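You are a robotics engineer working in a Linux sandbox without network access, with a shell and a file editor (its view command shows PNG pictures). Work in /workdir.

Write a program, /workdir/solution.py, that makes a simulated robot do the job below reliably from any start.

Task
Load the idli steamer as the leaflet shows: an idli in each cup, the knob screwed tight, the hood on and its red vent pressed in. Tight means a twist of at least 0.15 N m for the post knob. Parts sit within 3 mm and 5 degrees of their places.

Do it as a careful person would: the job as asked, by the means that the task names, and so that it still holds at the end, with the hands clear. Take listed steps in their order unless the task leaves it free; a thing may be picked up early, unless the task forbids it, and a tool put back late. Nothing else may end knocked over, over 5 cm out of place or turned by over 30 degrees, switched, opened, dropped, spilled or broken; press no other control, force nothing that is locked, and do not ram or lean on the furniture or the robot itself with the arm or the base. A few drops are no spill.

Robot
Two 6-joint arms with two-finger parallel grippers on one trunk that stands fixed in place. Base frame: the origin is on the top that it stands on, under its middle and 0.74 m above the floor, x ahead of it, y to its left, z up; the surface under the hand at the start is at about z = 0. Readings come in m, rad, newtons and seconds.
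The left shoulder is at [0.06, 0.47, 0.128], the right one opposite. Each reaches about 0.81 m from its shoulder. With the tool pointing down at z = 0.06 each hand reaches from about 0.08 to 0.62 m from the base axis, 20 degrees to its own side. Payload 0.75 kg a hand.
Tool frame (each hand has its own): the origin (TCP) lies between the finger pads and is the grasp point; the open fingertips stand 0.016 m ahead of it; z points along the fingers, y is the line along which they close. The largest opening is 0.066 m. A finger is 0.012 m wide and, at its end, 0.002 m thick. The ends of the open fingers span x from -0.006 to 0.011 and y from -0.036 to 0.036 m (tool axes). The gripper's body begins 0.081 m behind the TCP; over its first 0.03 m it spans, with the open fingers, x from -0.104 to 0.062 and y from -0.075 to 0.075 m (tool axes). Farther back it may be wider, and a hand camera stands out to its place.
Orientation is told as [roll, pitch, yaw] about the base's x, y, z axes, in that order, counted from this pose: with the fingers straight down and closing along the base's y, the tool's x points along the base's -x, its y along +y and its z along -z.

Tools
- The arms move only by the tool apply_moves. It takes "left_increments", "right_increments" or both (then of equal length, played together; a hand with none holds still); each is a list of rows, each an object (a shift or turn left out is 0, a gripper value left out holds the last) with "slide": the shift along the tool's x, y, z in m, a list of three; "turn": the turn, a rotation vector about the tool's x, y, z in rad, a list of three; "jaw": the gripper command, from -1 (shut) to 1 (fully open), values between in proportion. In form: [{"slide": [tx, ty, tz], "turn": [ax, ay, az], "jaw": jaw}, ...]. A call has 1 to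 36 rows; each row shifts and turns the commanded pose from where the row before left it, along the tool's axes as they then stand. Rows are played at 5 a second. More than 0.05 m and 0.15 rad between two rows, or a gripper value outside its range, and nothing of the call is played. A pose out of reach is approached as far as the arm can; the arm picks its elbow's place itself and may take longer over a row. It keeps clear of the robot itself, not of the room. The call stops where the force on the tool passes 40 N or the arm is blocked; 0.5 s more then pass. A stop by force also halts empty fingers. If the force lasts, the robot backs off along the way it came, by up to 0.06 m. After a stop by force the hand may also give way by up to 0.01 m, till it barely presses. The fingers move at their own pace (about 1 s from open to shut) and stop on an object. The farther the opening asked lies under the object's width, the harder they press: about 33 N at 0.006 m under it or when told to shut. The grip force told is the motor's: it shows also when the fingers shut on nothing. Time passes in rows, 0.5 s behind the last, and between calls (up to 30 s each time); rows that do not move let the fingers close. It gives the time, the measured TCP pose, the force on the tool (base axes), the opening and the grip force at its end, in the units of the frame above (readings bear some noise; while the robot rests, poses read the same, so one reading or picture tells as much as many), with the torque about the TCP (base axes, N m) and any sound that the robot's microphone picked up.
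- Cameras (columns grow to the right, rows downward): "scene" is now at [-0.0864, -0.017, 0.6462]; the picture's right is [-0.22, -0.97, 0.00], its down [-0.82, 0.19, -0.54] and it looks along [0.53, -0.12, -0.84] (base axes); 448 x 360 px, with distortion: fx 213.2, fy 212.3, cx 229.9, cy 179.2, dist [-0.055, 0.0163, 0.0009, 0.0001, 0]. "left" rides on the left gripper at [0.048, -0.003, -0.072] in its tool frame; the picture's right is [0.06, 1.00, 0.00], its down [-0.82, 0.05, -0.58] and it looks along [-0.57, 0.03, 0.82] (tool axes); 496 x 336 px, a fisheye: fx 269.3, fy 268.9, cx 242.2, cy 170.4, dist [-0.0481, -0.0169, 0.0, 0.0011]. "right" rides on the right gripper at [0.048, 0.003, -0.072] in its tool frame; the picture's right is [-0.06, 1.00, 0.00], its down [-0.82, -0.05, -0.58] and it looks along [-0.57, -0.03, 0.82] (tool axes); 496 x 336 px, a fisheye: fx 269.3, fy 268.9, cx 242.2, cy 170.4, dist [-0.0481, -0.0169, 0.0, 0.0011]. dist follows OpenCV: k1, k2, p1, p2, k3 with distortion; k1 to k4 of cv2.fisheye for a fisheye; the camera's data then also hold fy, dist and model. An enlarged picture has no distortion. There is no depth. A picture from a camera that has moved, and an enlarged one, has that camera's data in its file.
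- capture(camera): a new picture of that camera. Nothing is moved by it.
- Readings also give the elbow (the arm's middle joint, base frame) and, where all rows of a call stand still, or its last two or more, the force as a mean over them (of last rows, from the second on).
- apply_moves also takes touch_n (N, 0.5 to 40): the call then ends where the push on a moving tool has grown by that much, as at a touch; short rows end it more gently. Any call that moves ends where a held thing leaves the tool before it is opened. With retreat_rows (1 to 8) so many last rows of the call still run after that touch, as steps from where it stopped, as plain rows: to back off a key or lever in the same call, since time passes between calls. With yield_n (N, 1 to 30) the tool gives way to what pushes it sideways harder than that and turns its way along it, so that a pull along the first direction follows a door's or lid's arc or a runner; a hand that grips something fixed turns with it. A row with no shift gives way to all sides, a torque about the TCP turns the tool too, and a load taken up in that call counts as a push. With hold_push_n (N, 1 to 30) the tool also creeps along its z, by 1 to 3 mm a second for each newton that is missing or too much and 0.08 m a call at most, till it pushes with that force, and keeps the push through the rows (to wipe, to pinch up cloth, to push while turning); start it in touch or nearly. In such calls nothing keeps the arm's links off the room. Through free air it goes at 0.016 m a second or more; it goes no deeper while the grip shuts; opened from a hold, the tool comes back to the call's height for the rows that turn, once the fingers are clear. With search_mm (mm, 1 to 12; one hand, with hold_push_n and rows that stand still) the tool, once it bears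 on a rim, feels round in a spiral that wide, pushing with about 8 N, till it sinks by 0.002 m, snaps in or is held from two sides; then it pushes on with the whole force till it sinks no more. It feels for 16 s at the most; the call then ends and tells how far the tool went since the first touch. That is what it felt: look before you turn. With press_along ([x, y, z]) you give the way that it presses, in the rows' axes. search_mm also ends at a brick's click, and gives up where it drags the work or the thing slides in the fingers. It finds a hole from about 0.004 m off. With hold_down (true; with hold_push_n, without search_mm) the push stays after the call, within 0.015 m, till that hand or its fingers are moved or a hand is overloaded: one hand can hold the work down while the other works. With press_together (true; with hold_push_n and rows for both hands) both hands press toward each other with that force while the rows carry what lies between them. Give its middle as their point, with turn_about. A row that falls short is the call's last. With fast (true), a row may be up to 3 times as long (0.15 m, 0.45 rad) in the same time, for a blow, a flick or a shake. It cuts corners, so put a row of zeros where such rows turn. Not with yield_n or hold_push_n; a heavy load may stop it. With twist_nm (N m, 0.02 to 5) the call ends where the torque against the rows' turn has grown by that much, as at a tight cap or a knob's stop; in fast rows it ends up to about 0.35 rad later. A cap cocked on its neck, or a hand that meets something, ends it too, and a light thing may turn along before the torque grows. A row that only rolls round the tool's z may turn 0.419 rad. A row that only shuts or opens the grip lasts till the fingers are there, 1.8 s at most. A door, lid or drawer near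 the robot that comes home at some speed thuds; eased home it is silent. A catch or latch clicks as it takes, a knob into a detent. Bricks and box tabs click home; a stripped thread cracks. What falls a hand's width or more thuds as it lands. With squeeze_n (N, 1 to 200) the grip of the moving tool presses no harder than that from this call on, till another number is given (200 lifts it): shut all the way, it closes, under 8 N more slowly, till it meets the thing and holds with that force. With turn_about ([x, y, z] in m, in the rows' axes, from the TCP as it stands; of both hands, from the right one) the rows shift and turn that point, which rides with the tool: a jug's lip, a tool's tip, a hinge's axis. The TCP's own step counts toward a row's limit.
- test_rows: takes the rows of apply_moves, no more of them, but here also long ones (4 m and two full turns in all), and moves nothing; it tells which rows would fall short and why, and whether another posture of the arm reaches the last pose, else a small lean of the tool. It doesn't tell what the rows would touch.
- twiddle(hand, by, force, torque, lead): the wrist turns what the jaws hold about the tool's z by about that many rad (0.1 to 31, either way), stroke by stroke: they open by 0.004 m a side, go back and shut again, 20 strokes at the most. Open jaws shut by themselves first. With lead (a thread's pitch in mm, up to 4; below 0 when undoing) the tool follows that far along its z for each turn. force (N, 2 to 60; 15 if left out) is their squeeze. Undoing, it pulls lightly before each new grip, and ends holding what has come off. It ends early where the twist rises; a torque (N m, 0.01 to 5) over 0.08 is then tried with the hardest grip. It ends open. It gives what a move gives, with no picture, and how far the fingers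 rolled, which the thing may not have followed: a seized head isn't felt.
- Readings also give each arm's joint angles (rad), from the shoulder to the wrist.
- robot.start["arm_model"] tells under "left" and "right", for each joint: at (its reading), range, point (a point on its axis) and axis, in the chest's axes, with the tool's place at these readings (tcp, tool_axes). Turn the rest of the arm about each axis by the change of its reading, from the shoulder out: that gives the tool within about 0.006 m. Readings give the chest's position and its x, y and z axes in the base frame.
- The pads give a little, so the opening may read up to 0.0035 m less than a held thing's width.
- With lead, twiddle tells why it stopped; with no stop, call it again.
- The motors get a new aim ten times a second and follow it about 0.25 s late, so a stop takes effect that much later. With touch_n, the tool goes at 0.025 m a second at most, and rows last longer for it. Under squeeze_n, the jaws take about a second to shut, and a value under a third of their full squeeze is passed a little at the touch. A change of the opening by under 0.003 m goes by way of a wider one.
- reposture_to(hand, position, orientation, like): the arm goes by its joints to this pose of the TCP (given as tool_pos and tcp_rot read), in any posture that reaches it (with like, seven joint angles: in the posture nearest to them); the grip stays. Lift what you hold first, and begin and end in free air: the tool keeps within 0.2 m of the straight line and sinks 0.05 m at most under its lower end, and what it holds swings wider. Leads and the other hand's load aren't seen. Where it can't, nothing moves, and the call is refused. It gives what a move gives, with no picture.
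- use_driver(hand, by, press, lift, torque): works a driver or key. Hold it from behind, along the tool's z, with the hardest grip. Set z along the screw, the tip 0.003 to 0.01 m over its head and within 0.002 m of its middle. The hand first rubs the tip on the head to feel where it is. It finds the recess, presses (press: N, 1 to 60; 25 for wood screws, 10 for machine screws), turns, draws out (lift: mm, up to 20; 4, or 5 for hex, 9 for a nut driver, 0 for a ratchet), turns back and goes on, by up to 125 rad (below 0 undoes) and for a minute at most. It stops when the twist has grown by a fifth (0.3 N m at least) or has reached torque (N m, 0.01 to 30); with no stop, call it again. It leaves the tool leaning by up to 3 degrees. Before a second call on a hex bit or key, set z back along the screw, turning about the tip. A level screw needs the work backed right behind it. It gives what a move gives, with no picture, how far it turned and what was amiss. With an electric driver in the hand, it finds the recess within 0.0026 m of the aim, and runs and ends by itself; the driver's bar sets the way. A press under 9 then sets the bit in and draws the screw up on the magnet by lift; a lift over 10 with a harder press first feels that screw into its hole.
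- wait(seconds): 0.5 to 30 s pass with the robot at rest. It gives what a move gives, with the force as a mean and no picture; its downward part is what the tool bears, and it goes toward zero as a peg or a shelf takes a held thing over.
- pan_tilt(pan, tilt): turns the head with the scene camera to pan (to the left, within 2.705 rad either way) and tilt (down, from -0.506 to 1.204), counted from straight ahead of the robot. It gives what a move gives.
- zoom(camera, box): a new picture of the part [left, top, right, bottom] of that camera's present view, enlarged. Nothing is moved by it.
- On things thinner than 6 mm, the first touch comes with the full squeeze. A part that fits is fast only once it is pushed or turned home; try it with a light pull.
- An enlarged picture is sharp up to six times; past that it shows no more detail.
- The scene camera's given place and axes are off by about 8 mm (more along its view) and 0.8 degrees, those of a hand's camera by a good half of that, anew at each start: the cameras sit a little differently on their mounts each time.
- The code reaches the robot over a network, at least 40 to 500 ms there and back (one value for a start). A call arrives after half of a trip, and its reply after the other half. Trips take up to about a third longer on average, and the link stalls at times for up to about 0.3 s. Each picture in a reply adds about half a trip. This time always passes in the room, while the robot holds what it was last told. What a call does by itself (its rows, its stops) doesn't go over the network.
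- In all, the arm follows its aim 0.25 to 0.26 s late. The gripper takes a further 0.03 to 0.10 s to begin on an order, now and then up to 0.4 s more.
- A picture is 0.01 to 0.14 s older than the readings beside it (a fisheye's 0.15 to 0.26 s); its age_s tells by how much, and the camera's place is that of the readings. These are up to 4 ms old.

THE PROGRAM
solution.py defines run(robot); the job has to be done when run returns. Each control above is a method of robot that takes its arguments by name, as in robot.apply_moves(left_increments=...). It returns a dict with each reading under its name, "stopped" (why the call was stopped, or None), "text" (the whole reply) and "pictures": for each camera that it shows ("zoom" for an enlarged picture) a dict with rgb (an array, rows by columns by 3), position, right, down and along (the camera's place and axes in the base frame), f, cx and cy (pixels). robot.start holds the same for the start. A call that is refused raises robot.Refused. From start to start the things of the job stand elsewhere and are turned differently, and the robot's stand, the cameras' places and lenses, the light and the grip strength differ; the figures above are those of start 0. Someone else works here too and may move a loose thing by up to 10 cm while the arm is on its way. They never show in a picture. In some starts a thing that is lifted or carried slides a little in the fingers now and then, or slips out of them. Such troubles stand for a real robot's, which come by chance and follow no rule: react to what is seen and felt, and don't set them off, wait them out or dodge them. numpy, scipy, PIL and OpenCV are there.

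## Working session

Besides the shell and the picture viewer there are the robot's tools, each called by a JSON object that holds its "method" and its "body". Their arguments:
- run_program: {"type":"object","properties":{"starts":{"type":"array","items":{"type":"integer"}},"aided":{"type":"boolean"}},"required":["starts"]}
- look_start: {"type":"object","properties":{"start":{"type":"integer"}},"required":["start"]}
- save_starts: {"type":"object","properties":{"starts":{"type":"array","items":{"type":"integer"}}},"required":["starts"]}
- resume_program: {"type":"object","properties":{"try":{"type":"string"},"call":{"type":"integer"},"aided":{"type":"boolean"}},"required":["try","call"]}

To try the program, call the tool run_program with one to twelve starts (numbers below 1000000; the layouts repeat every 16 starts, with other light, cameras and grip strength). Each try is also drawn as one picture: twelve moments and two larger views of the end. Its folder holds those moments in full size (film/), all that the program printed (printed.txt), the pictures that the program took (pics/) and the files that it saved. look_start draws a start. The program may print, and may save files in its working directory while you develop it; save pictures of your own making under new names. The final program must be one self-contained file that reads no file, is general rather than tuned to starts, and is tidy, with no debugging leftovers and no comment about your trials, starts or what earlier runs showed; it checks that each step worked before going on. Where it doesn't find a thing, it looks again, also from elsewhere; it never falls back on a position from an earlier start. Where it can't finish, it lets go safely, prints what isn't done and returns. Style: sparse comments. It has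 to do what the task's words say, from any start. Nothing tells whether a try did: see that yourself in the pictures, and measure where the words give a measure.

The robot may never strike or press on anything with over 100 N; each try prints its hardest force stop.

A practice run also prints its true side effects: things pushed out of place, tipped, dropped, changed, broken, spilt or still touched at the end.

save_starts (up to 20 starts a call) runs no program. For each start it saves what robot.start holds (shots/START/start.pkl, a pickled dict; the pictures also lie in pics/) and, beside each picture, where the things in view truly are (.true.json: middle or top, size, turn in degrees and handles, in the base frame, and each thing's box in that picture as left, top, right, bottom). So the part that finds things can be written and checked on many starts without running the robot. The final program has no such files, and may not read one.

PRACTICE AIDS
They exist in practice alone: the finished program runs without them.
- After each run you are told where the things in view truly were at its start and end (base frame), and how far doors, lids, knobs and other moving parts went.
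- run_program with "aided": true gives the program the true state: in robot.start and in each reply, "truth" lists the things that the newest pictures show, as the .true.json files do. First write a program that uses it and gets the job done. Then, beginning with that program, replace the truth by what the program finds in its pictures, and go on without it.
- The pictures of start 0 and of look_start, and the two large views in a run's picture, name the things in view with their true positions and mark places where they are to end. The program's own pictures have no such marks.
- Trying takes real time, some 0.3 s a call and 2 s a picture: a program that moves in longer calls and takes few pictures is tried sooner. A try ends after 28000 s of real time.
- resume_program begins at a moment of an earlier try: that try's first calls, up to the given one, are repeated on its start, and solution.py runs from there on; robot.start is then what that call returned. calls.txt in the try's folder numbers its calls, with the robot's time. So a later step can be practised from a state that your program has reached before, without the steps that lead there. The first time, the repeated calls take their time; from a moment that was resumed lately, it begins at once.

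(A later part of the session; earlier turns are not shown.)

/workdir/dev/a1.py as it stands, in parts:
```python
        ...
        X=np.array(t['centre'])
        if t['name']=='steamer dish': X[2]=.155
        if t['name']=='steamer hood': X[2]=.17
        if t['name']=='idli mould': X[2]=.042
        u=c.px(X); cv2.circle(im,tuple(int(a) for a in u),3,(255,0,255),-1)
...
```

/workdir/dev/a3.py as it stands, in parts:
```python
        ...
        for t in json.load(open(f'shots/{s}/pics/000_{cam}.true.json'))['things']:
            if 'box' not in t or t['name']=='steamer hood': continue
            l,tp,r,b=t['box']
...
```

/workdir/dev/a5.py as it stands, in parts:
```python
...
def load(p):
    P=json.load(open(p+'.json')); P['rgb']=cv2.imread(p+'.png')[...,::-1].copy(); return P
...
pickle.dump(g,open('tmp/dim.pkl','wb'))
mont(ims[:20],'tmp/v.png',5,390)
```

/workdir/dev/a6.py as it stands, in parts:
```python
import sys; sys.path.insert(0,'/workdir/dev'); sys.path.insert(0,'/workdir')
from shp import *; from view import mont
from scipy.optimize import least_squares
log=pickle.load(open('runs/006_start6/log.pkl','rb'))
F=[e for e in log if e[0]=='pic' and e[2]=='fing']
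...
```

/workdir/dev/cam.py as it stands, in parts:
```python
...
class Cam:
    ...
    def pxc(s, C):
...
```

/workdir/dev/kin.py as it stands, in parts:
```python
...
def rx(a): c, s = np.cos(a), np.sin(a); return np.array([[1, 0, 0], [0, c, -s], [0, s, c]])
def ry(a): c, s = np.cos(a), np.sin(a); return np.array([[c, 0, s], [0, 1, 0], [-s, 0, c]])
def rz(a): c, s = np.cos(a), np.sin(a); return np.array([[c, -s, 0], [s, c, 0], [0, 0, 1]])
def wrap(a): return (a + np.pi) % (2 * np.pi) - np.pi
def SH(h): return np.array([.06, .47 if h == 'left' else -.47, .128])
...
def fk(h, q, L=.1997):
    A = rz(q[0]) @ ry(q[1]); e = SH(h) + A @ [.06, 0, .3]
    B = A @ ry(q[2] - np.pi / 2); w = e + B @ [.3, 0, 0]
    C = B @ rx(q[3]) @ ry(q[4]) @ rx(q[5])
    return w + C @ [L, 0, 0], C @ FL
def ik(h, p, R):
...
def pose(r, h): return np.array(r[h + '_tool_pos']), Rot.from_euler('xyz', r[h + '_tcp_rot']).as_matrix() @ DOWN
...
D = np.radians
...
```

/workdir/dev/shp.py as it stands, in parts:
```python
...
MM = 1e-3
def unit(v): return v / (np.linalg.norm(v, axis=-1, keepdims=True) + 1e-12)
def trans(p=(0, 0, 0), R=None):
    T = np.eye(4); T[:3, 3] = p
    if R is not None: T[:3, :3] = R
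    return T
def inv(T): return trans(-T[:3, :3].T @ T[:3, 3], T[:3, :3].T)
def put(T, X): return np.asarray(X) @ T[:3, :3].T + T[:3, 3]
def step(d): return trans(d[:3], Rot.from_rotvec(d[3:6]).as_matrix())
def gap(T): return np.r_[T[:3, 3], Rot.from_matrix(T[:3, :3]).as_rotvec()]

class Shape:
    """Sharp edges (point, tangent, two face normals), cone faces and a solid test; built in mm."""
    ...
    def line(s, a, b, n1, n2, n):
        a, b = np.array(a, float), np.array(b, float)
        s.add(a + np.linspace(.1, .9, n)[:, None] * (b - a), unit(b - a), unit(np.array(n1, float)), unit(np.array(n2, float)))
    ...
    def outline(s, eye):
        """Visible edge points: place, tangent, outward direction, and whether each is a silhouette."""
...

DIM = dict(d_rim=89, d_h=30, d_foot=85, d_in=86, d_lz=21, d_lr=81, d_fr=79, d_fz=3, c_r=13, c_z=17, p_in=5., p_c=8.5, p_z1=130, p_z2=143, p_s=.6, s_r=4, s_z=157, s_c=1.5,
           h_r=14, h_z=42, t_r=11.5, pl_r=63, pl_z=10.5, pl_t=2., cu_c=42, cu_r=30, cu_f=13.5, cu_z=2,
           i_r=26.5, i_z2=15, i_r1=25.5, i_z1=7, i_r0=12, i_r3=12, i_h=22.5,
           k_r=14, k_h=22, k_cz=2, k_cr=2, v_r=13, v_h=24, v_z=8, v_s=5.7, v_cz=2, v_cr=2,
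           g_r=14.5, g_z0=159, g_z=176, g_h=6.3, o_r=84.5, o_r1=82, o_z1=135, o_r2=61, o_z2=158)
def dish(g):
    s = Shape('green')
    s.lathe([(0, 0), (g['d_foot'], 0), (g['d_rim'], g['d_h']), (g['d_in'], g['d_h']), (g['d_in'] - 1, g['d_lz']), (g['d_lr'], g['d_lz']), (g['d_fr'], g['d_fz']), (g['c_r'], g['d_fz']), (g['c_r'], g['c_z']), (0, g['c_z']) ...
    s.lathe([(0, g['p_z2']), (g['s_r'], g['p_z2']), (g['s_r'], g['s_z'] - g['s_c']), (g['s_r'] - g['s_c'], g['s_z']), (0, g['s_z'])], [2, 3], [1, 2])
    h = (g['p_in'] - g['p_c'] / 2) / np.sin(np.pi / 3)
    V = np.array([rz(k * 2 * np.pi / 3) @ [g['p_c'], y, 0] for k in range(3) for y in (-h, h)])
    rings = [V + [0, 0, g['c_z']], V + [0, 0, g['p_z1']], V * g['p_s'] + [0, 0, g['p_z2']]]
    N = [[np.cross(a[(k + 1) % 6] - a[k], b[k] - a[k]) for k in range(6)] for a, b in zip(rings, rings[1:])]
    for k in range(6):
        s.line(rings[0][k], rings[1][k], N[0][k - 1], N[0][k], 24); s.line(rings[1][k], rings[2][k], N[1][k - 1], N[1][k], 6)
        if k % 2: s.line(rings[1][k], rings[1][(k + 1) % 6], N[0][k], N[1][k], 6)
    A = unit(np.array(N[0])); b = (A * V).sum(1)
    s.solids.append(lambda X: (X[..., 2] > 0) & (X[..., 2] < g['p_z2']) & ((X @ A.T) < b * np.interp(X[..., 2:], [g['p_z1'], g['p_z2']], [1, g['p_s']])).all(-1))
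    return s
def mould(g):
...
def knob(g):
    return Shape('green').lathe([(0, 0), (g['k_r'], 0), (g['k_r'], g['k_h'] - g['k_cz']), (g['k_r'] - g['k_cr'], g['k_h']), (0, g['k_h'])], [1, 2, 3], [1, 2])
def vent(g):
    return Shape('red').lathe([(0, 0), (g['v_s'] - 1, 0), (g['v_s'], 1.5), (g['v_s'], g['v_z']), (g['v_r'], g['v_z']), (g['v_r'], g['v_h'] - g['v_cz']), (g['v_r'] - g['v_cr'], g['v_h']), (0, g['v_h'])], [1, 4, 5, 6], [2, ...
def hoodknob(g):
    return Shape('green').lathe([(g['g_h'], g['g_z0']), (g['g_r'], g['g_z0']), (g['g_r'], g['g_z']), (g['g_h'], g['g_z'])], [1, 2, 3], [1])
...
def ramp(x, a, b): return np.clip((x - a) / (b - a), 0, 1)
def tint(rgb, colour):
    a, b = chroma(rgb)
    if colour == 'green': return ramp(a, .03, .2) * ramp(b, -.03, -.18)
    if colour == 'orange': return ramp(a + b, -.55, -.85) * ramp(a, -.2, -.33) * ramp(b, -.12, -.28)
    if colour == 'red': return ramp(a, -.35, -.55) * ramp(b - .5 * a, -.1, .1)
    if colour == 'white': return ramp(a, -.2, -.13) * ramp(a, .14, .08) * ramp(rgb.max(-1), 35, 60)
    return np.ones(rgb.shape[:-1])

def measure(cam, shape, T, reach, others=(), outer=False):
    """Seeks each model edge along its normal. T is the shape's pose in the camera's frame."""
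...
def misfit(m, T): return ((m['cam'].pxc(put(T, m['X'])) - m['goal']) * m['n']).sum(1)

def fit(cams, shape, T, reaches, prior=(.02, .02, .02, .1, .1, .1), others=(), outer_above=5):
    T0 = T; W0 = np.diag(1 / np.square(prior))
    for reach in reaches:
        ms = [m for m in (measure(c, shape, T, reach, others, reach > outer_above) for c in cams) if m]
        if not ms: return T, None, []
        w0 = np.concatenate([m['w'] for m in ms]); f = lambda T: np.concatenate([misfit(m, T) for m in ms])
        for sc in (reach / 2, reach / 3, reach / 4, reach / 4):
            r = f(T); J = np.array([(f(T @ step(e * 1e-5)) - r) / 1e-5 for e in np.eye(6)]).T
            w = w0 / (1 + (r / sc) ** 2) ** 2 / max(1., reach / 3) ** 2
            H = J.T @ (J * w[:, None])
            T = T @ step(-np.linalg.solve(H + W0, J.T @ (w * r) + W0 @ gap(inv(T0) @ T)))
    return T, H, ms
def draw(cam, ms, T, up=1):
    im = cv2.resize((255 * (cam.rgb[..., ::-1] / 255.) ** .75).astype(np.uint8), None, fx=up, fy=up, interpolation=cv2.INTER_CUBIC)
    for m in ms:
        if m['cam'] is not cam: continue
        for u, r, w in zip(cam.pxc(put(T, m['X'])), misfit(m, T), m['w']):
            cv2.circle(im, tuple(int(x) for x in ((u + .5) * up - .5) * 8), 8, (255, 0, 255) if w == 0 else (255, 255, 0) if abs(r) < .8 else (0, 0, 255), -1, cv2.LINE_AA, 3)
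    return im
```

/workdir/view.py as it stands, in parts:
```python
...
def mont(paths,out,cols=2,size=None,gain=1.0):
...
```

```bash
cd /workdir && python3 - <<'E'
import re
s=open('dev/shp.py').read()
a=s.index('DIM = dict('); b=s.index('def dish(g)')
s=s[:a]+'''DIM = dict(d_rim=89, d_h=30, d_foot=82.8, d_in=86, d_lz=20.8, d_lr=80.6, d_fr=79.5, d_fz=4, c_r=13, c_z=19, p_in=5.1, p_c=7.75, p_z1=133, p_z2=144.5, p_s=.56, s_r=4.15, s_z=156.7, s_c=1.2,
           h_r=14.36, h_z=42, t_r=11., pl_r=63.9, pl_z=10.4, pl_t=2., cu_c=42.9, cu_r=30.85, cu_f=14.8, cu_z=2.6,
           i_r=26.5, i_z2=14.3, i_r1=25.6, i_z1=6.8, i_r0=12, i_r3=14, i_h=22.4,
           k_r=14, k_h=22.1, k_cz=2.5, k_cr=2.5, v_r=13, v_h=23.7, v_z=9.7, v_s=5.75, v_cz=2, v_cr=2,
           g_r=14.5, g_z0=159, g_z=176, g_h=6.35, o_r=84.5, o_r1=82, o_z1=135, o_r2=61, o_z2=158)
def fingers(w):
    s = Shape('dark'); eye = np.array([48., 0, -72])
    for side in (-1, 1):
        m = np.array([1, side, 1]); A, B, C = (np.array(p) + [0, w / MM / 2, 0] for p in ([5, .08, 16], [-5, .1, 16.13], [5, 1.51, 16]))
        for a, b, o, n in ((A, B, [0, -1, 0], 12), (B, B + 24 * np.array([-.345, .104, -1]), [0, -1, 0], 14), (C, C + 24 * np.array([.216, .401, -1]), [1, 0, 0], 14), (A, C, [1, 0, 1], 3)):
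            v = unit(eye - a * m); o2 = unit(np.cross(v, (b - a) * m)); o2 *= np.sign(o2 @ (o * m))
            s.line(a * m, b * m, o2 + v, o2 - v, n)
    return s
def finger_solid(w):
    s = Shape('dark')
    def inside(X):
        d = 16 - X[..., 2]; y = np.abs(X[..., 1]) - w / MM / 2
        return (d > -1.5) & (y > .1 * d - 1.2) & (y < 3 + .45 * d) & (X[..., 0] > -6.5 - .35 * d) & (X[..., 0] < 6.5 + .27 * d)
    s.solids.append(inside)
    return s
'''+s[b:]
s=s.replace("    return np.ones(rgb.shape[:-1])\n\ndef measure","    if colour == 'dark': return ramp(rgb.max(-1), 95, 60)\n    return np.ones(rgb.shape[:-1])\n\ndef measure")
a=s.index('def fit(cams'); b=s.index('def draw(')
s=s[:a]+'''def fit(cams, parts, T, reaches, prior=(.02, .02, .02, .1, .1, .1), others=(), outer_above=5):
    if isinstance(parts, Shape): parts = [(parts, np.eye(4))]
    T0 = T; W0 = np.diag(1 / np.square(prior))
    for reach in reaches:
        ms = []
        for c in cams:
            for i, (sh, Tp) in enumerate(parts):
                m = measure(c, sh, T @ Tp, reach, list(others) + [(s2, T @ T2) for j, (s2, T2) in enumerate(parts) if j != i and np.linalg.norm(T2[:2, 3] - Tp[:2, 3]) < .1], reach > outer_above)
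                if m: m['X'] = put(Tp, m['X']); m['part'] = i; ms.append(m)
        if not ms: return T, None, []
        w0 = np.concatenate([m['w'] for m in ms]); f = lambda T: np.concatenate([misfit(m, T) for m in ms])
        for sc in (reach / 2, reach / 3, reach / 4, reach / 4):
            r = f(T); J = np.array([(f(T @ step(e * 1e-5)) - r) / 1e-5 for e in np.eye(6)]).T
            w = w0 / (1 + (r / sc) ** 2) ** 2 / max(1., reach / 3) ** 2
            H = J.T @ (J * w[:, None])
            T = T @ step(-np.linalg.solve(H + W0, J.T @ (w * r) + W0 @ gap(inv(T0) @ T)))
    return T, H, ms
'''+s[b:]
open('dev/shp.py','w').write(s)
E
cat > dev/a7.py <<'E'
import sys; sys.path.insert(0,'/workdir/dev'); sys.path.insert(0,'/workdir')
from shp import *; from view import mont
log=pickle.load(open(sys.argv[1]+'/log.pkl','rb'))
truth=log[0][1]
S={'steamer dish':dish(DIM),'idli mould':mould(DIM),'post knob':knob(DIM),'steam vent':vent(DIM),'steamer hood':hoodknob(DIM)}
parts=[]
for t in truth:
    if t['name'] in S:
        R=rz(D(t['yaw']+90)); p=np.r_[t['centre'][:2],0]
        if t['name']=='idli mould': p=p+R@[.0049,0,0]
        parts.append((S[t['name']],trans(p,R)))
MOUNT={h:step(np.array(v)) for h,v in (('left',[.0475,-.003,-.0715,-.489,-.463,1.459]),('right',[.0475,.003,-.0715,-.468,-.499,1.574]))}
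ims=[];out=[]
E=[e for e in log if e[0]=='pic' and e[2]=='cal']
Tf={}
for h in ('left','right'):
    cams=[Cam(e[3]) for e in E if e[1]==h][:8]
    Tf[h],H,ms=fit(cams,fingers(.066),inv(MOUNT[h]),[14,10,6,3,2,2],(.004,.004,.004,.006,.006,.006),outer_above=3)
    print(h,gap(MOUNT[h]@Tf[h]).round(4)); ims.append(draw(cams[0],ms,Tf[h]))
for e in E:
    c=Cam(e[3]); h=e[1]; T=inv(trans(c.pos,c.M)); occ=[(finger_solid(.066),Tf[h])]
    Y=[]
    for sh,Tp in parts:
        X,Tn,O,sil=sh.outline(inv(T@Tp)[:3,3]); X=X[sil][::2];O=O[sil][::2]
        Y.append((cv2.GaussianBlur(tint(c.rgb.astype(float),sh.colour),(0,0),2),put(T@Tp,X-O*.004),put(T@Tp,X+O*.004)))
    best=None
    for a in np.arange(-.12,.12,.012):
        for b in np.arange(-.12,.12,.012):
          for g in (-.05,0,.05):
            T2=step([0,0,0,a,b,g])
            def Sm(m,Y):
                u=np.round(c.pxc(put(T2,Y))).astype(int); return m[np.clip(u[:,1],0,335),np.clip(u[:,0],0,495)]
            sc=sum((Sm(m,A)-Sm(m,B)).sum() for m,A,B in Y)
            if best is None or sc>best[0]: best=(sc,T2)
    T=best[1]@T
    T,H,ms=fit([c],parts,T,[10,8,6,4,3,2,2],(.1,.1,.1,.2,.2,.2),occ)
    r=np.concatenate([misfit(m,T) for m in ms]); w=np.concatenate([m['w'] for m in ms])
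    out.append(dict(h=h,cam=inv(T),read=trans(c.pos,c.M),rd=e[4][h],H=H,good=(np.abs(r[w>0])<.6).mean(),n=len(r),ms=[{k:v for k,v in m.items() if k!='cam'} for m in ms],P={**e[3],'rgb':c.rgb[:,:,:0]}))
    ims.append(draw(c,ms,T))
print([round(o['good'],2) for o in out])
pickle.dump((out,Tf,[Tp for _,Tp in parts],[e for e in log if e[0]=='move']),open('tmp/kin_%s.pkl'%sys.argv[1][-1],'wb'))
mont(ims[:2]+ims[2::10],'tmp/v.png',4,450)
E
time (python3 dev/a7.py runs/005_start0 & python3 dev/a7.py runs/005_start6; wait) 2>&1 | sed 's/np.float64//g'
```

```text
left [ 0.0018 -0.0044 -0.0007  0.0038  0.0028 -0.0019]
right [ 0.0009  0.      0.0017  0.0034  0.002  -0.0064]
[(0.65), (0.67), (0.62), (0.58), (0.59), (0.66), (0.6), (0.67), (0.63), (0.61), (0.65), (0.65), (0.64), (0.58), (0.59), (0.64), (0.66), (0.65), (0.56), (0.63), (0.66), (0.53), (0.6), (0.64), (0.61), (0.61), (0.64), (0.61), (0.66), (0.62), (0.52), (0.68), (0.68), (0.66), (0.57), (0.67), (0.58), (0.65), (0.62), (0.67), (0.61), (0.64), (0.64), (0.68), (0.75), (0.69), (0.74), (0.73), (0.74), (0.76), (0.82), (0.76), (0.74), (0.74), (0.75), (0.68), (0.74), (0.71), (0.73), (0.72)]
left [-0.0008 -0.003   0.0058  0.0046 -0.0017 -0.0045]
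right [ 0.0081  0.0013  0.0002 -0.0083 -0.0046  0.0134]
[(0.68), (0.65), (0.64), (0.64), (0.39), (0.56), (0.58), (0.62), (0.62), (0.58), (0.65), (0.58), (0.71), (0.71), (0.64), (0.54), (0.58), (0.72), (0.62), (0.63), (0.69), (0.67), (0.6), (0.62), (0.64), (0.56), (0.66), (0.66), (0.68), (0.63), (0.57), (0.7), (0.69), (0.41), (0.62), (0.65), (0.69), (0.63), (0.64), (0.5), (0.71), (0.69), (0.7), (0.6), (0.77), (0.75), (0.79), (0.78), (0.85), (0.71), (0.8), (0.81), (0.71), (0.75), (0.73), (0.76), (0.9), (0.77), (0.77), (0.74)]
real	1m3.982s
user	2m3.770s
sys	0m3.307s
```

View /workdir/tmp/v.png

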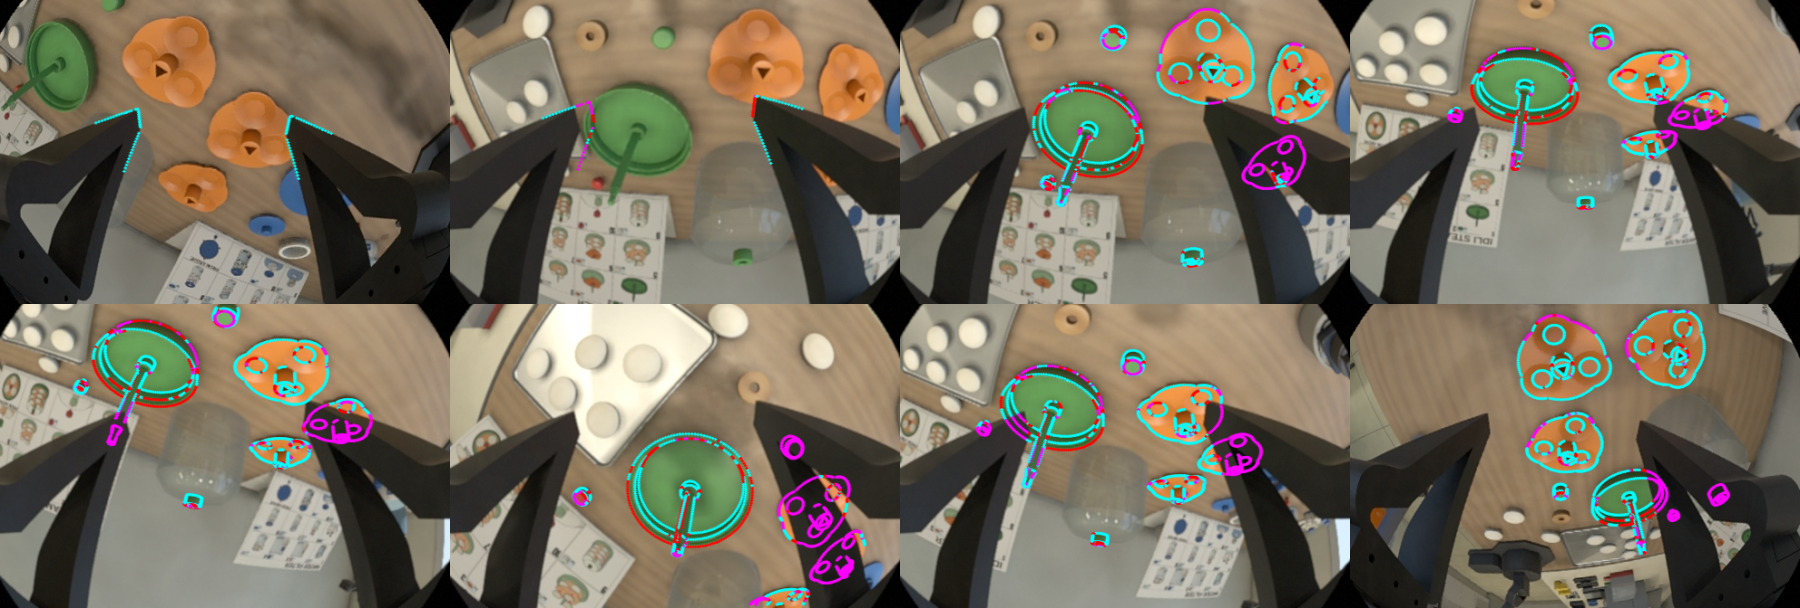

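```bash
cd /workdir && cat > dev/a8.py <<'E'
import sys; sys.path.insert(0,'/workdir/dev'); sys.path.insert(0,'/workdir')
from shp import *
from scipy.optimize import least_squares
np.set_printoptions(linewidth=200,suppress=True)
MOUNT={h:step(np.array(v)) for h,v in (('left',[.0475,-.003,-.0715,-.489,-.463,1.459]),('right',[.0475,.003,-.0715,-.468,-.499,1.574]))}
def axes(h,q):
    A0=rz(q[0]); A=A0@ry(q[1]); e=SH(h)+A@[.06,0,.3]; B=A@ry(q[2]-np.pi/2); w=e+B@[.3,0,0]; C=B@rx(q[3]); E=C@ry(q[4])
    return np.array([SH(h),SH(h),e,w,w,w]),np.array([[0,0,1],A[:,1],A[:,1],B[:,0],C[:,1],E[:,0]])
def grav(h,q):
    P,Z=axes(h,q); p,R=fk(h,q)
    M=[(1,.8,P[1]*.35+P[2]*.65),(2,.7,P[2]*.45+P[3]*.55),(4,.25,P[3]+R[:,2]*.05),(5,.65,p+R@[-.025,0,-.095])]
    return np.array([sum(np.cross(c-P[j],[0,0,-9.81*m])@Z[j] for k,m,c in M if k>=j) for j in range(6)])
for s in '06':
    out,Tf,Tp,mv=pickle.load(open(f'tmp/kin_{s}.pkl','rb'))
    for h in ('right','left'):
        O=[o for o in out if o['h']==h and o['good']>.52]
        print('start',s,h,len(O))
        rows=[]
        for o in O:
            q=ik(h,*pose(o['rd'],h)); Tt=o['cam']@Tf[h]; qt=ik(h,Tt[:3,3],Tt[:3,:3]); Tr=trans(*pose(o['rd'],h))
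            rows.append(np.r_[np.degrees(q),np.degrees(wrap(qt-q)),grav(h,q)[1:],1000*(Tt[:3,3]-Tr[:3,3]),np.degrees(Rot.from_matrix(Tt[:3,:3]@Tr[:3,:3].T).as_rotvec())])
        rows=np.array(rows)
        if h=='right' and s=='0':
            for r in rows[np.argsort(rows[:,3])][::2]: print(r[:6].round(0),r[6:12].round(1),r[12:17].round(2),r[17:20].round(1),r[20:].round(1))
        print('mean',rows.mean(0)[6:].round(2)); print('sd  ',rows.std(0)[6:].round(2))
E
python3 dev/a8.py
```

```text
start 0 right 41
[ 90. -18. 113. -28.  80.  60.] [ 0.7  1.1  0.8 -3.5 -2.3  0.5] [ 3.18  3.94  0.48  0.14 -0.02] [ 5.9  9.  -3.3] [ 0.4 -3.3  1.7]
[ 84. -26. 115. -16.  83.  51.] [ 1.5  1.2  0.8 -3.5 -2.   0.9] [ 2.41  3.99  0.33  0.2  -0.01] [ 5.3  7.7 -5. ] [-0.1 -3.4  1.2]
[ 27.  -6.  90. -13. 103. -53.] [ 1.3 -0.1  1.5 -3.2 -0.6  0.7] [ 4.32  3.77  0.06  0.01 -0.01] [ 0.3 -4.4 -4.4] [-3.3 -0.9  0.5]
[ 43. -10.  89. -11.  99. -86.] [ 1.9  0.6  0.7 -4.1  0.1  0.8] [ 3.92  3.75 -0.01  0.04 -0.01] [ 2.8 -2.3 -3.4] [-3.7 -1.9  0.3]
[ 19.   3.  90. -10. 113.  -4.] [ 0.9 -2.4  4.4 -2.2 -3.2  1.4] [ 5.14  3.57  0.12 -0.2  -0.02] [-7.4 -5.8 -8.2] [-2.1 -2.1  0.5]
[60.  5. 85. -6. 99. 49.] [ 1.4  0.3  1.5 -3.2 -2.2  0.8] [ 5.55  3.77  0.21 -0.01 -0.03] [ 3.5  2.  -8.8] [-1.2 -3.1  1. ]
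[ 53.  -6.  82.  -5. 100.  38.] [ 1.7  0.4  1.3 -3.2 -1.9  0.9] [ 4.5   3.85  0.16  0.19 -0.  ] [ 4.1  3.7 -7.7] [-1.6 -2.7  0.3]
[ 55. -34. 121.  -4.  77.  27.] [ 2.2  0.9  1.  -3.4 -2.   1.2] [1.66 4.13 0.12 0.35 0.01] [ 5.2  3.3 -7. ] [-1.6 -2.6  1.1]
[ 52.  24.  51.  -3. 109. -79.] [ 1.7 -0.2  2.5 -3.7 -1.2  1. ] [ 7.28  3.63 -0.11 -0.02  0.01] [-1.8 -0.6 -9.5] [-3.  -2.3 -0. ]
[ 45.   6.  66.  -3. 115.  -0.] [ 1.6 -0.2  1.9 -2.7 -1.5  1.2] [ 5.54  3.66  0.04  0.06 -0.01] [-0.1  1.6 -7.9] [-2.1 -1.8 -0.2]
[ 44.  27.  52.  -3. 110. 127.] [ 1.7  0.1  1.7 -4.5 -2.2  0.6] [ 7.4   3.49  0.16 -0.22 -0.02] [ 3.5  1.7 -8.3] [-2.9 -3.5  0.5]
[  8.  -6.  95.  -1.  91. -59.] [ 1.7 -0.2  0.9 -3.7  0.1  0.7] [ 4.48  3.85 -0.13  0.07  0.  ] [-2.7 -3.9 -2.8] [-3.8  0.1  0.9]
[ 17. -16.  98.   0. 104. -31.] [ 2.3  0.1  0.2 -3.3  0.6  1.5] [ 3.27  3.79 -0.08  0.04  0.01] [-1.8 -2.2 -1.1] [-3.6 -0.2  0.4]
[ 32. -34. 111.   1.  95. -24.] [ 2.4  0.2  1.2 -3.3 -0.8  1.3] [ 1.51  3.94 -0.08  0.25 -0.01] [ 2.  -2.1 -7. ] [-2.8 -1.2  0.4]
[-10. -28. 104.   7. 100. -62.] [ 2.1 -0.3  1.1 -3.6  0.   1.1] [ 1.97  3.79 -0.23  0.12  0.  ] [-4.4 -3.8 -5.7] [-3.3  1.4  0.2]
[ 28. -14. 104.  13.  85. -37.] [ 2.1  0.4  1.1 -3.2 -0.9  0.7] [ 3.71  3.98 -0.26  0.19  0.02] [ -1.2  -0.3 -10.1] [-3.1 -0.8  1.2]
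[ -43.  -16.  110.   16.   96. -118.] [ 0.7 -0.6  0.8 -4.2  0.3 -0.5] [ 3.06  3.56 -0.35 -0.21  0.  ] [-12.   -4.5  -4.7] [-2.7  3.1  1.5]
[ -49.  -16.  111.   18.  103. -121.] [ 0.8 -0.6  1.1 -4.2  0.1 -0.6] [ 2.97  3.44 -0.36 -0.32  0.02] [-12.5  -2.5  -5.9] [-2.3  3.3  1.8]
[ -60.   -8.  108.   25.  113. -131.] [ 1.1 -0.5  1.  -4.4  0.1 -0.6] [ 3.57  3.24 -0.4  -0.47  0.02] [-11.3   1.4  -6.9] [-1.7  3.6  2.3]
[-16. -18.  97.  27. 100. -82.] [ 2.6 -0.4  1.4 -3.8 -0.7  0.8] [ 2.93  3.72 -0.49  0.05  0.  ] [ -4.5   1.2 -10.5] [-3.4  1.5  0.9]
[-13. -22. 120.  34.  82. -79.] [ 2.4  0.1  1.  -3.4 -0.8  0.6] [ 2.66  3.81 -0.56  0.01  0.02] [ -6.3   1.6 -12.2] [-3.2  1.5  2. ]
mean [ 1.58  0.06  1.28 -3.45 -1.07  0.65  3.84  3.76 -0.05  0.03  0.   -0.82  0.34 -6.68 -2.29 -0.94  0.83]
sd   [0.61 0.68 0.74 0.54 1.08 0.65 1.65 0.19 0.26 0.18 0.01 5.45 4.06 2.81 1.26 2.15 0.57]
start 0 left 16
mean [-1.26  0.29 -0.01  3.11  0.5  -0.47  5.01  3.86  0.04  0.16  0.   -0.1   1.72 -2.44  2.23 -1.66 -0.36]
sd   [0.25 0.32 0.47 0.16 0.23 0.32 1.87 0.19 0.26 0.15 0.02 2.71 2.19 1.87 0.61 1.17 0.43]
start 6 right 44
mean [-0.04  0.19 -1.14 -1.03  1.62 -2.33  4.36  3.77 -0.09  0.05  0.    0.89 -4.08  4.33 -1.13 -0.28  2.18]
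sd   [0.5  0.67 1.18 0.49 0.79 0.76 1.7  0.17 0.21 0.16 0.01 1.5  2.63 2.96 0.43 0.52 0.27]
start 6 left 16
mean [-2.99 -0.73  0.9   4.79 -2.1  -4.26  4.25  3.73  0.04  0.01  0.01 -0.28 -2.93 -0.5   1.25 -4.18  1.65]
sd   [0.57 0.56 0.62 0.31 0.49 0.62 1.12 0.16 0.21 0.14 0.01 3.03 4.54 4.23 2.32 2.14 0.68]
```

```bash
cd /workdir && python3 - <<'E'
s=open('dev/a8.py').read()
s=s[:s.index("for s in '06'")]
open('dev/a9.py','w').write(s+'''
for s in '06':
    out,Tf,Tp,mv=pickle.load(open(f'tmp/kin_{s}.pkl','rb'))
    for h in ('right','left'):
        O=[o for o in out if o['h']==h and o['good']>.52]
        Q=[ik(h,*pose(o['rd'],h)) for o in O]; G=[grav(h,q) for q in Q]
        cmd=[[m for m in mv if m[4]['time_s']==o['rd']['time_s']][0] for o in O]
        Ef=[ik(h,m[2],m[3])-q for m,q in zip(cmd,Q)]
        Ls=[]
        for o in O:
            C=np.linalg.inv(o['H'])*.5**2*8; Ls.append(np.linalg.cholesky(np.linalg.inv(C+np.diag([.0005**2]*3+[.001**2]*3))).T)
        print('start',s,h,len(O),'cmd-read sd',np.std(Ef,0).round(4),'mean',np.mean(Ef,0).round(4))
        for name,use in (('off',[0]),('off+grav',[0,1]),('off+sign(g)',[0,2]),('off+fric',[0,3]),('off+scale',[0,4]),('off+base',[0,5]),('off+harm',[0,6,7]),('all',[0,1,2,3,4,5])):
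            def model(x,q,g,e):
                X=np.zeros((8,6)); X[use]=x[6:].reshape(-1,6)
                p,R=fk(h,q+X[0]+X[1]*g/[1,4,4,.4,.4,.1]+X[2]*np.tanh(g/.03)+X[3]*np.tanh(e/.002)+X[4]*(q-[0,0,1.6,0,1.6,0])+X[6]*np.sin(q)+X[7]*np.cos(q))
                return trans(SH(h))@step(X[5]*[.2,.2,.2,1,1,1])@trans(-SH(h))@trans(p,R)@MOUNT[h]@step(x[:6])
            def raw(x): return [gap(o['cam']@inv(model(x,q,g,e))) for o,q,g,e in zip(O,Q,G,Ef)]
            def res(x): return np.concatenate([L@r for L,r in zip(Ls,raw(x))]+[x[:3]/.004,x[3:6]/.006,x[6:]/.04])
            r=least_squares(res,np.zeros(6+6*len(use)),loss='soft_l1',f_scale=2)
            d=np.array([np.r_[1000*(put(o['cam'],[0,0,.09])-put(model(r.x,q,g,e),[0,0,.09])),np.degrees(gap(o['cam']@inv(model(r.x,q,g,e)))[3:])] for o,q,g,e in zip(O,Q,G,Ef)])
            print('  %-12s cost %5.0f'%(name,r.cost),(1.48*np.median(np.abs(d),0)).round(2),'mount',(r.x[:3]*1000).round(1),np.degrees(r.x[6:]).round(1) if len(use)<3 else '')
''')
E
python3 dev/a9.py
```

```text
start 0 right 41 cmd-read sd [0.008  0.0083 0.0077 0.0071 0.0048 0.0077] mean [-0.0043  0.0007 -0.0044  0.0063 -0.0011 -0.0041]
  off          cost   236 [1.26 1.4  2.17 0.25 0.26 0.12] mount [ 3.4  2.3 10.8] [ 1.4  0.5 -0.5 -3.6  0.2 -0.5]
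  off+grav     cost   222 [1.35 1.16 1.92 0.24 0.22 0.11] mount [ 3.4  2.3 10.8] [ 1.4  0.5 -2.3 -3.6  0.2 -0.4  0.  -0.   1.9 -0.1 -0.2  0.1]
  off+sign(g)  cost   234 [1.26 1.36 2.24 0.23 0.26 0.11] mount [ 3.4  2.3 10.7] [ 1.4  0.3 -0.2 -3.6  0.2 -0.5  0.   0.3 -0.2 -0.  -0.   0. ]
  off+fric     cost   222 [1.15 1.52 1.84 0.21 0.25 0.13] mount [ 3.3  2.4 10.6] [ 1.4  0.5 -0.4 -3.6  0.1 -0.4  0.  -0.1 -0.  -0.  -0.  -0. ]
  off+scale    cost   223 [1.23 1.41 1.86 0.22 0.23 0.12] mount [ 3.4  2.5 10.5] [ 1.4  0.5 -0.4 -3.6  0.1 -0.5 -0.   0.2  0.3  0.1  0.2  0. ]
  off+base     cost   132 [0.61 0.55 1.36 0.14 0.11 0.09] mount [ 1.3  1.6 11.6] [ 0.5  0.6 -0.5 -3.6  0.1 -0.7 -0.6  0.4  0.4 -0.3 -0.3  0.5]
  off+harm     cost   209 [1.27 1.48 2.03 0.22 0.22 0.11] mount [ 3.5  2.5 10.5] 
  all          cost   110 [0.56 0.77 1.16 0.16 0.15 0.08] mount [ 1.2  1.7 11.2] 
start 0 left 16 cmd-read sd [0.004  0.0093 0.0064 0.0049 0.0048 0.0057] mean [ 0.0077 -0.0093  0.0009 -0.013  -0.0017  0.0051]
  off          cost    67 [0.93 0.72 1.21 0.1  0.27 0.06] mount [ 1.6  1.3 -6.5] [-0.9  0.5 -0.2  2.8  0.5  0.2]
  off+grav     cost    57 [1.08 0.66 1.24 0.17 0.22 0.06] mount [ 1.7  1.2 -6.5] [-1.   0.5 -0.5  2.9  0.4  0.1  0.  -0.1  0.3 -0.1 -0.  -0.1]
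  off+sign(g)  cost    65 [0.84 0.71 1.16 0.12 0.31 0.05] mount [ 1.7  1.3 -6.7] [-0.9  0.2 -0.1  2.8  0.4  0.2  0.   0.2 -0.1 -0.  -0.  -0. ]
  off+fric     cost    56 [1.03 0.68 0.89 0.11 0.17 0.06] mount [ 1.8  1.3 -6.5] [-1.   0.4 -0.2  2.6  0.4  0.1  0.  -0.1 -0.1 -0.4 -0.   0. ]
  off+scale    cost    56 [1.14 0.65 1.3  0.17 0.23 0.07] mount [ 1.6  1.4 -7. ] [-1.   0.5 -0.1  2.9  0.3  0.1 -0.1 -0.3 -0.2  0.2 -0.  -0. ]
  off+base     cost    19 [0.48 0.22 0.36 0.09 0.09 0.07] mount [ 2.9  0.6 -6.5] [-0.4  0.2  0.1  2.7  0.4  0.2  0.2 -0.6  0.1  0.2 -0.4 -0.4]
  off+harm     cost    50 [0.8  0.85 1.49 0.15 0.18 0.05] mount [ 1.5  1.2 -6.5] 
  all          cost    15 [0.6  0.39 0.34 0.07 0.08 0.05] mount [ 2.8 -0.2 -6. ] 
start 6 right 44 cmd-read sd [0.0045 0.0077 0.007  0.005  0.0045 0.0064] mean [-0.0014  0.0004 -0.0009  0.0005 -0.0024 -0.0027]
  off          cost   290 [1.45 1.19 1.67 0.28 0.24 0.12] mount [-1.6  1.  -4. ] [ 0.3 -0.1 -0.2 -1.   0.7 -1.6]
  off+grav     cost   282 [1.41 1.29 1.64 0.25 0.24 0.09] mount [-1.5  0.8 -3.6] [ 0.3 -0.  -0.7 -1.   0.8 -1.6  0.  -0.   0.4  0.  -0.   0.4]
  off+sign(g)  cost   282 [1.41 1.21 1.63 0.27 0.24 0.09] mount [-1.6  0.9 -3.8] [ 0.3 -0.  -0.2 -1.1  0.7 -1.6  0.  -0.  -0.2 -0.  -0.   0.1]
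  off+fric     cost   273 [1.56 1.35 1.46 0.27 0.19 0.11] mount [-1.5  1.  -4.1] [ 0.2 -0.  -0.3 -1.   0.7 -1.6  0.  -0.  -0.   0.1  0.   0. ]
  off+scale    cost   278 [1.82 1.06 1.59 0.25 0.25 0.1 ] mount [-1.6  0.7 -3.5] [ 0.2 -0.  -0.4 -1.   0.8 -1.6  0.1  0.2  0.3 -0.1  0.2  0.1]
  off+base     cost   241 [0.94 1.13 1.71 0.18 0.17 0.07] mount [-0.7 -0.3 -2.7] [ 0.2 -0.3 -0.2 -1.   0.7 -1.5  0.4 -0.2  0.8 -0.2  0.3  0.2]
  off+harm     cost   273 [1.76 1.06 1.45 0.24 0.24 0.13] mount [-1.6  0.7 -3.6] 
  all          cost   203 [0.75 0.87 1.57 0.19 0.15 0.08] mount [-0.7 -0.5 -2.3] 
start 6 left 16 cmd-read sd [0.0056 0.007  0.0069 0.0062 0.0045 0.0078] mean [-0.0031  0.003  -0.0082  0.0023  0.0041 -0.0016]
  off          cost   183 [2.3  1.53 1.27 0.21 0.35 0.1 ] mount [ 2.1 -0.9  1.7] [-2.8 -0.4  0.3  4.7 -2.  -3.8]
  off+grav     cost   125 [1.89 1.57 0.81 0.17 0.32 0.11] mount [ 1.8 -1.2  2.8] [-2.6 -0.7 -1.5  4.6 -1.7 -3.7 -0.   0.2  1.7  0.4 -0.  -0.1]
  off+sign(g)  cost   150 [2.42 1.87 1.25 0.2  0.34 0.11] mount [ 1.9 -1.6  2.4] [-2.8 -0.2  0.   4.7 -1.8 -3.8  0.  -0.2  0.   0.2  0.1 -0. ]
  off+fric     cost   156 [1.64 1.57 1.07 0.2  0.32 0.11] mount [ 1.7 -0.6  1.2] [-2.7 -0.4  0.4  4.7 -2.1 -3.8 -0.  -0.   0.   0.2  0.  -0.1]
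  off+scale    cost   131 [2.05 1.9  0.99 0.17 0.35 0.1 ] mount [ 1.8 -1.3  1.9] [-2.8 -0.3  0.2  4.6 -1.8 -3.7 -0.1  0.2 -0.1 -0.8 -0.3 -0. ]
  off+base     cost    43 [0.58 0.77 0.66 0.16 0.07 0.04] mount [ 4.3 -1.7 -0.1] [-0.7 -0.2 -0.3  4.7 -1.9 -2.5 -2.6 -1.1 -0.4  0.3  0.2 -0.7]
  off+harm     cost   127 [1.98 1.87 0.93 0.18 0.33 0.11] mount [ 1.9 -1.6  2.3] 
  all          cost    31 [0.7  0.67 0.43 0.16 0.04 0.04] mount [ 4.1 -1.4 -0.6] 
```

```bash
cd /workdir && ls -la . dev runs
```

```text
.:
total 52
drwxr-xr-x  8 agent agent 4096 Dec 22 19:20 .
drwxr-xr-x 22 root  root  4096 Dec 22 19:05 ..
drwxr-xr-x  2 agent agent 4096 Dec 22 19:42 dev
drwxr-xr-x  2 agent agent 4096 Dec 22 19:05 pics
drwxr-xr-x  8 agent agent 4096 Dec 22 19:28 runs
drwxr-xr-x 18 agent agent 4096 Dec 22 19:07 shots
-rw-r--r--  1 agent agent 8335 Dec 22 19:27 solution.py
drwxr-xr-x  3 agent agent 4096 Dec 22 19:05 start0
drwxr-xr-x  2 agent agent 4096 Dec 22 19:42 tmp
-rw-r--r--  1 agent agent  852 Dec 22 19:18 view.py

dev:
total 76
drwxr-xr-x 2 agent agent  4096 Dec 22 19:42 .
drwxr-xr-x 8 agent agent  4096 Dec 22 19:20 ..
-rw-r--r-- 1 agent agent   651 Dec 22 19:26 a1.py
-rw-r--r-- 1 agent agent  2431 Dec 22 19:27 a2.py
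-rw-r--r-- 1 agent agent  1562 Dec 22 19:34 a3.py
-rw-r--r-- 1 agent agent  1767 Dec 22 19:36 a4.py
-rw-r--r-- 1 agent agent  3345 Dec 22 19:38 a5.py
-rw-r--r-- 1 agent agent  1981 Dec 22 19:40 a6.py
-rw-r--r-- 1 agent agent  2343 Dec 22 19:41 a7.py
-rw-r--r-- 1 agent agent  1629 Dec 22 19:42 a8.py
-rw-r--r-- 1 agent agent  2633 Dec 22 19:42 a9.py
-rw-r--r-- 1 agent agent  2194 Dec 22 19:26 cam.py
-rw-r--r-- 1 agent agent  1429 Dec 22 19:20 e1.py
-rw-r--r-- 1 agent agent  2238 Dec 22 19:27 e2.py
-rw-r--r-- 1 agent agent  3903 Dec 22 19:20 kin.py
-rw-r--r-- 1 agent agent 12840 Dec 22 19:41 shp.py

runs:
total 32
drwxr-xr-x 8 agent agent 4096 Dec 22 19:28 .
drwxr-xr-x 8 agent agent 4096 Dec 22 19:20 ..
drwxr-xr-x 3 agent agent 4096 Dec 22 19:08 002_start1
drwxr-xr-x 4 agent agent 4096 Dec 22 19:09 003_start0
drwxr-xr-x 4 agent agent 4096 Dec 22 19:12 004_start0
drwxr-xr-x 4 agent agent 4096 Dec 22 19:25 005_start0
drwxr-xr-x 4 agent agent 4096 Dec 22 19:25 005_start6
drwxr-xr-x 4 agent agent 4096 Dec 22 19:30 006_start6
```

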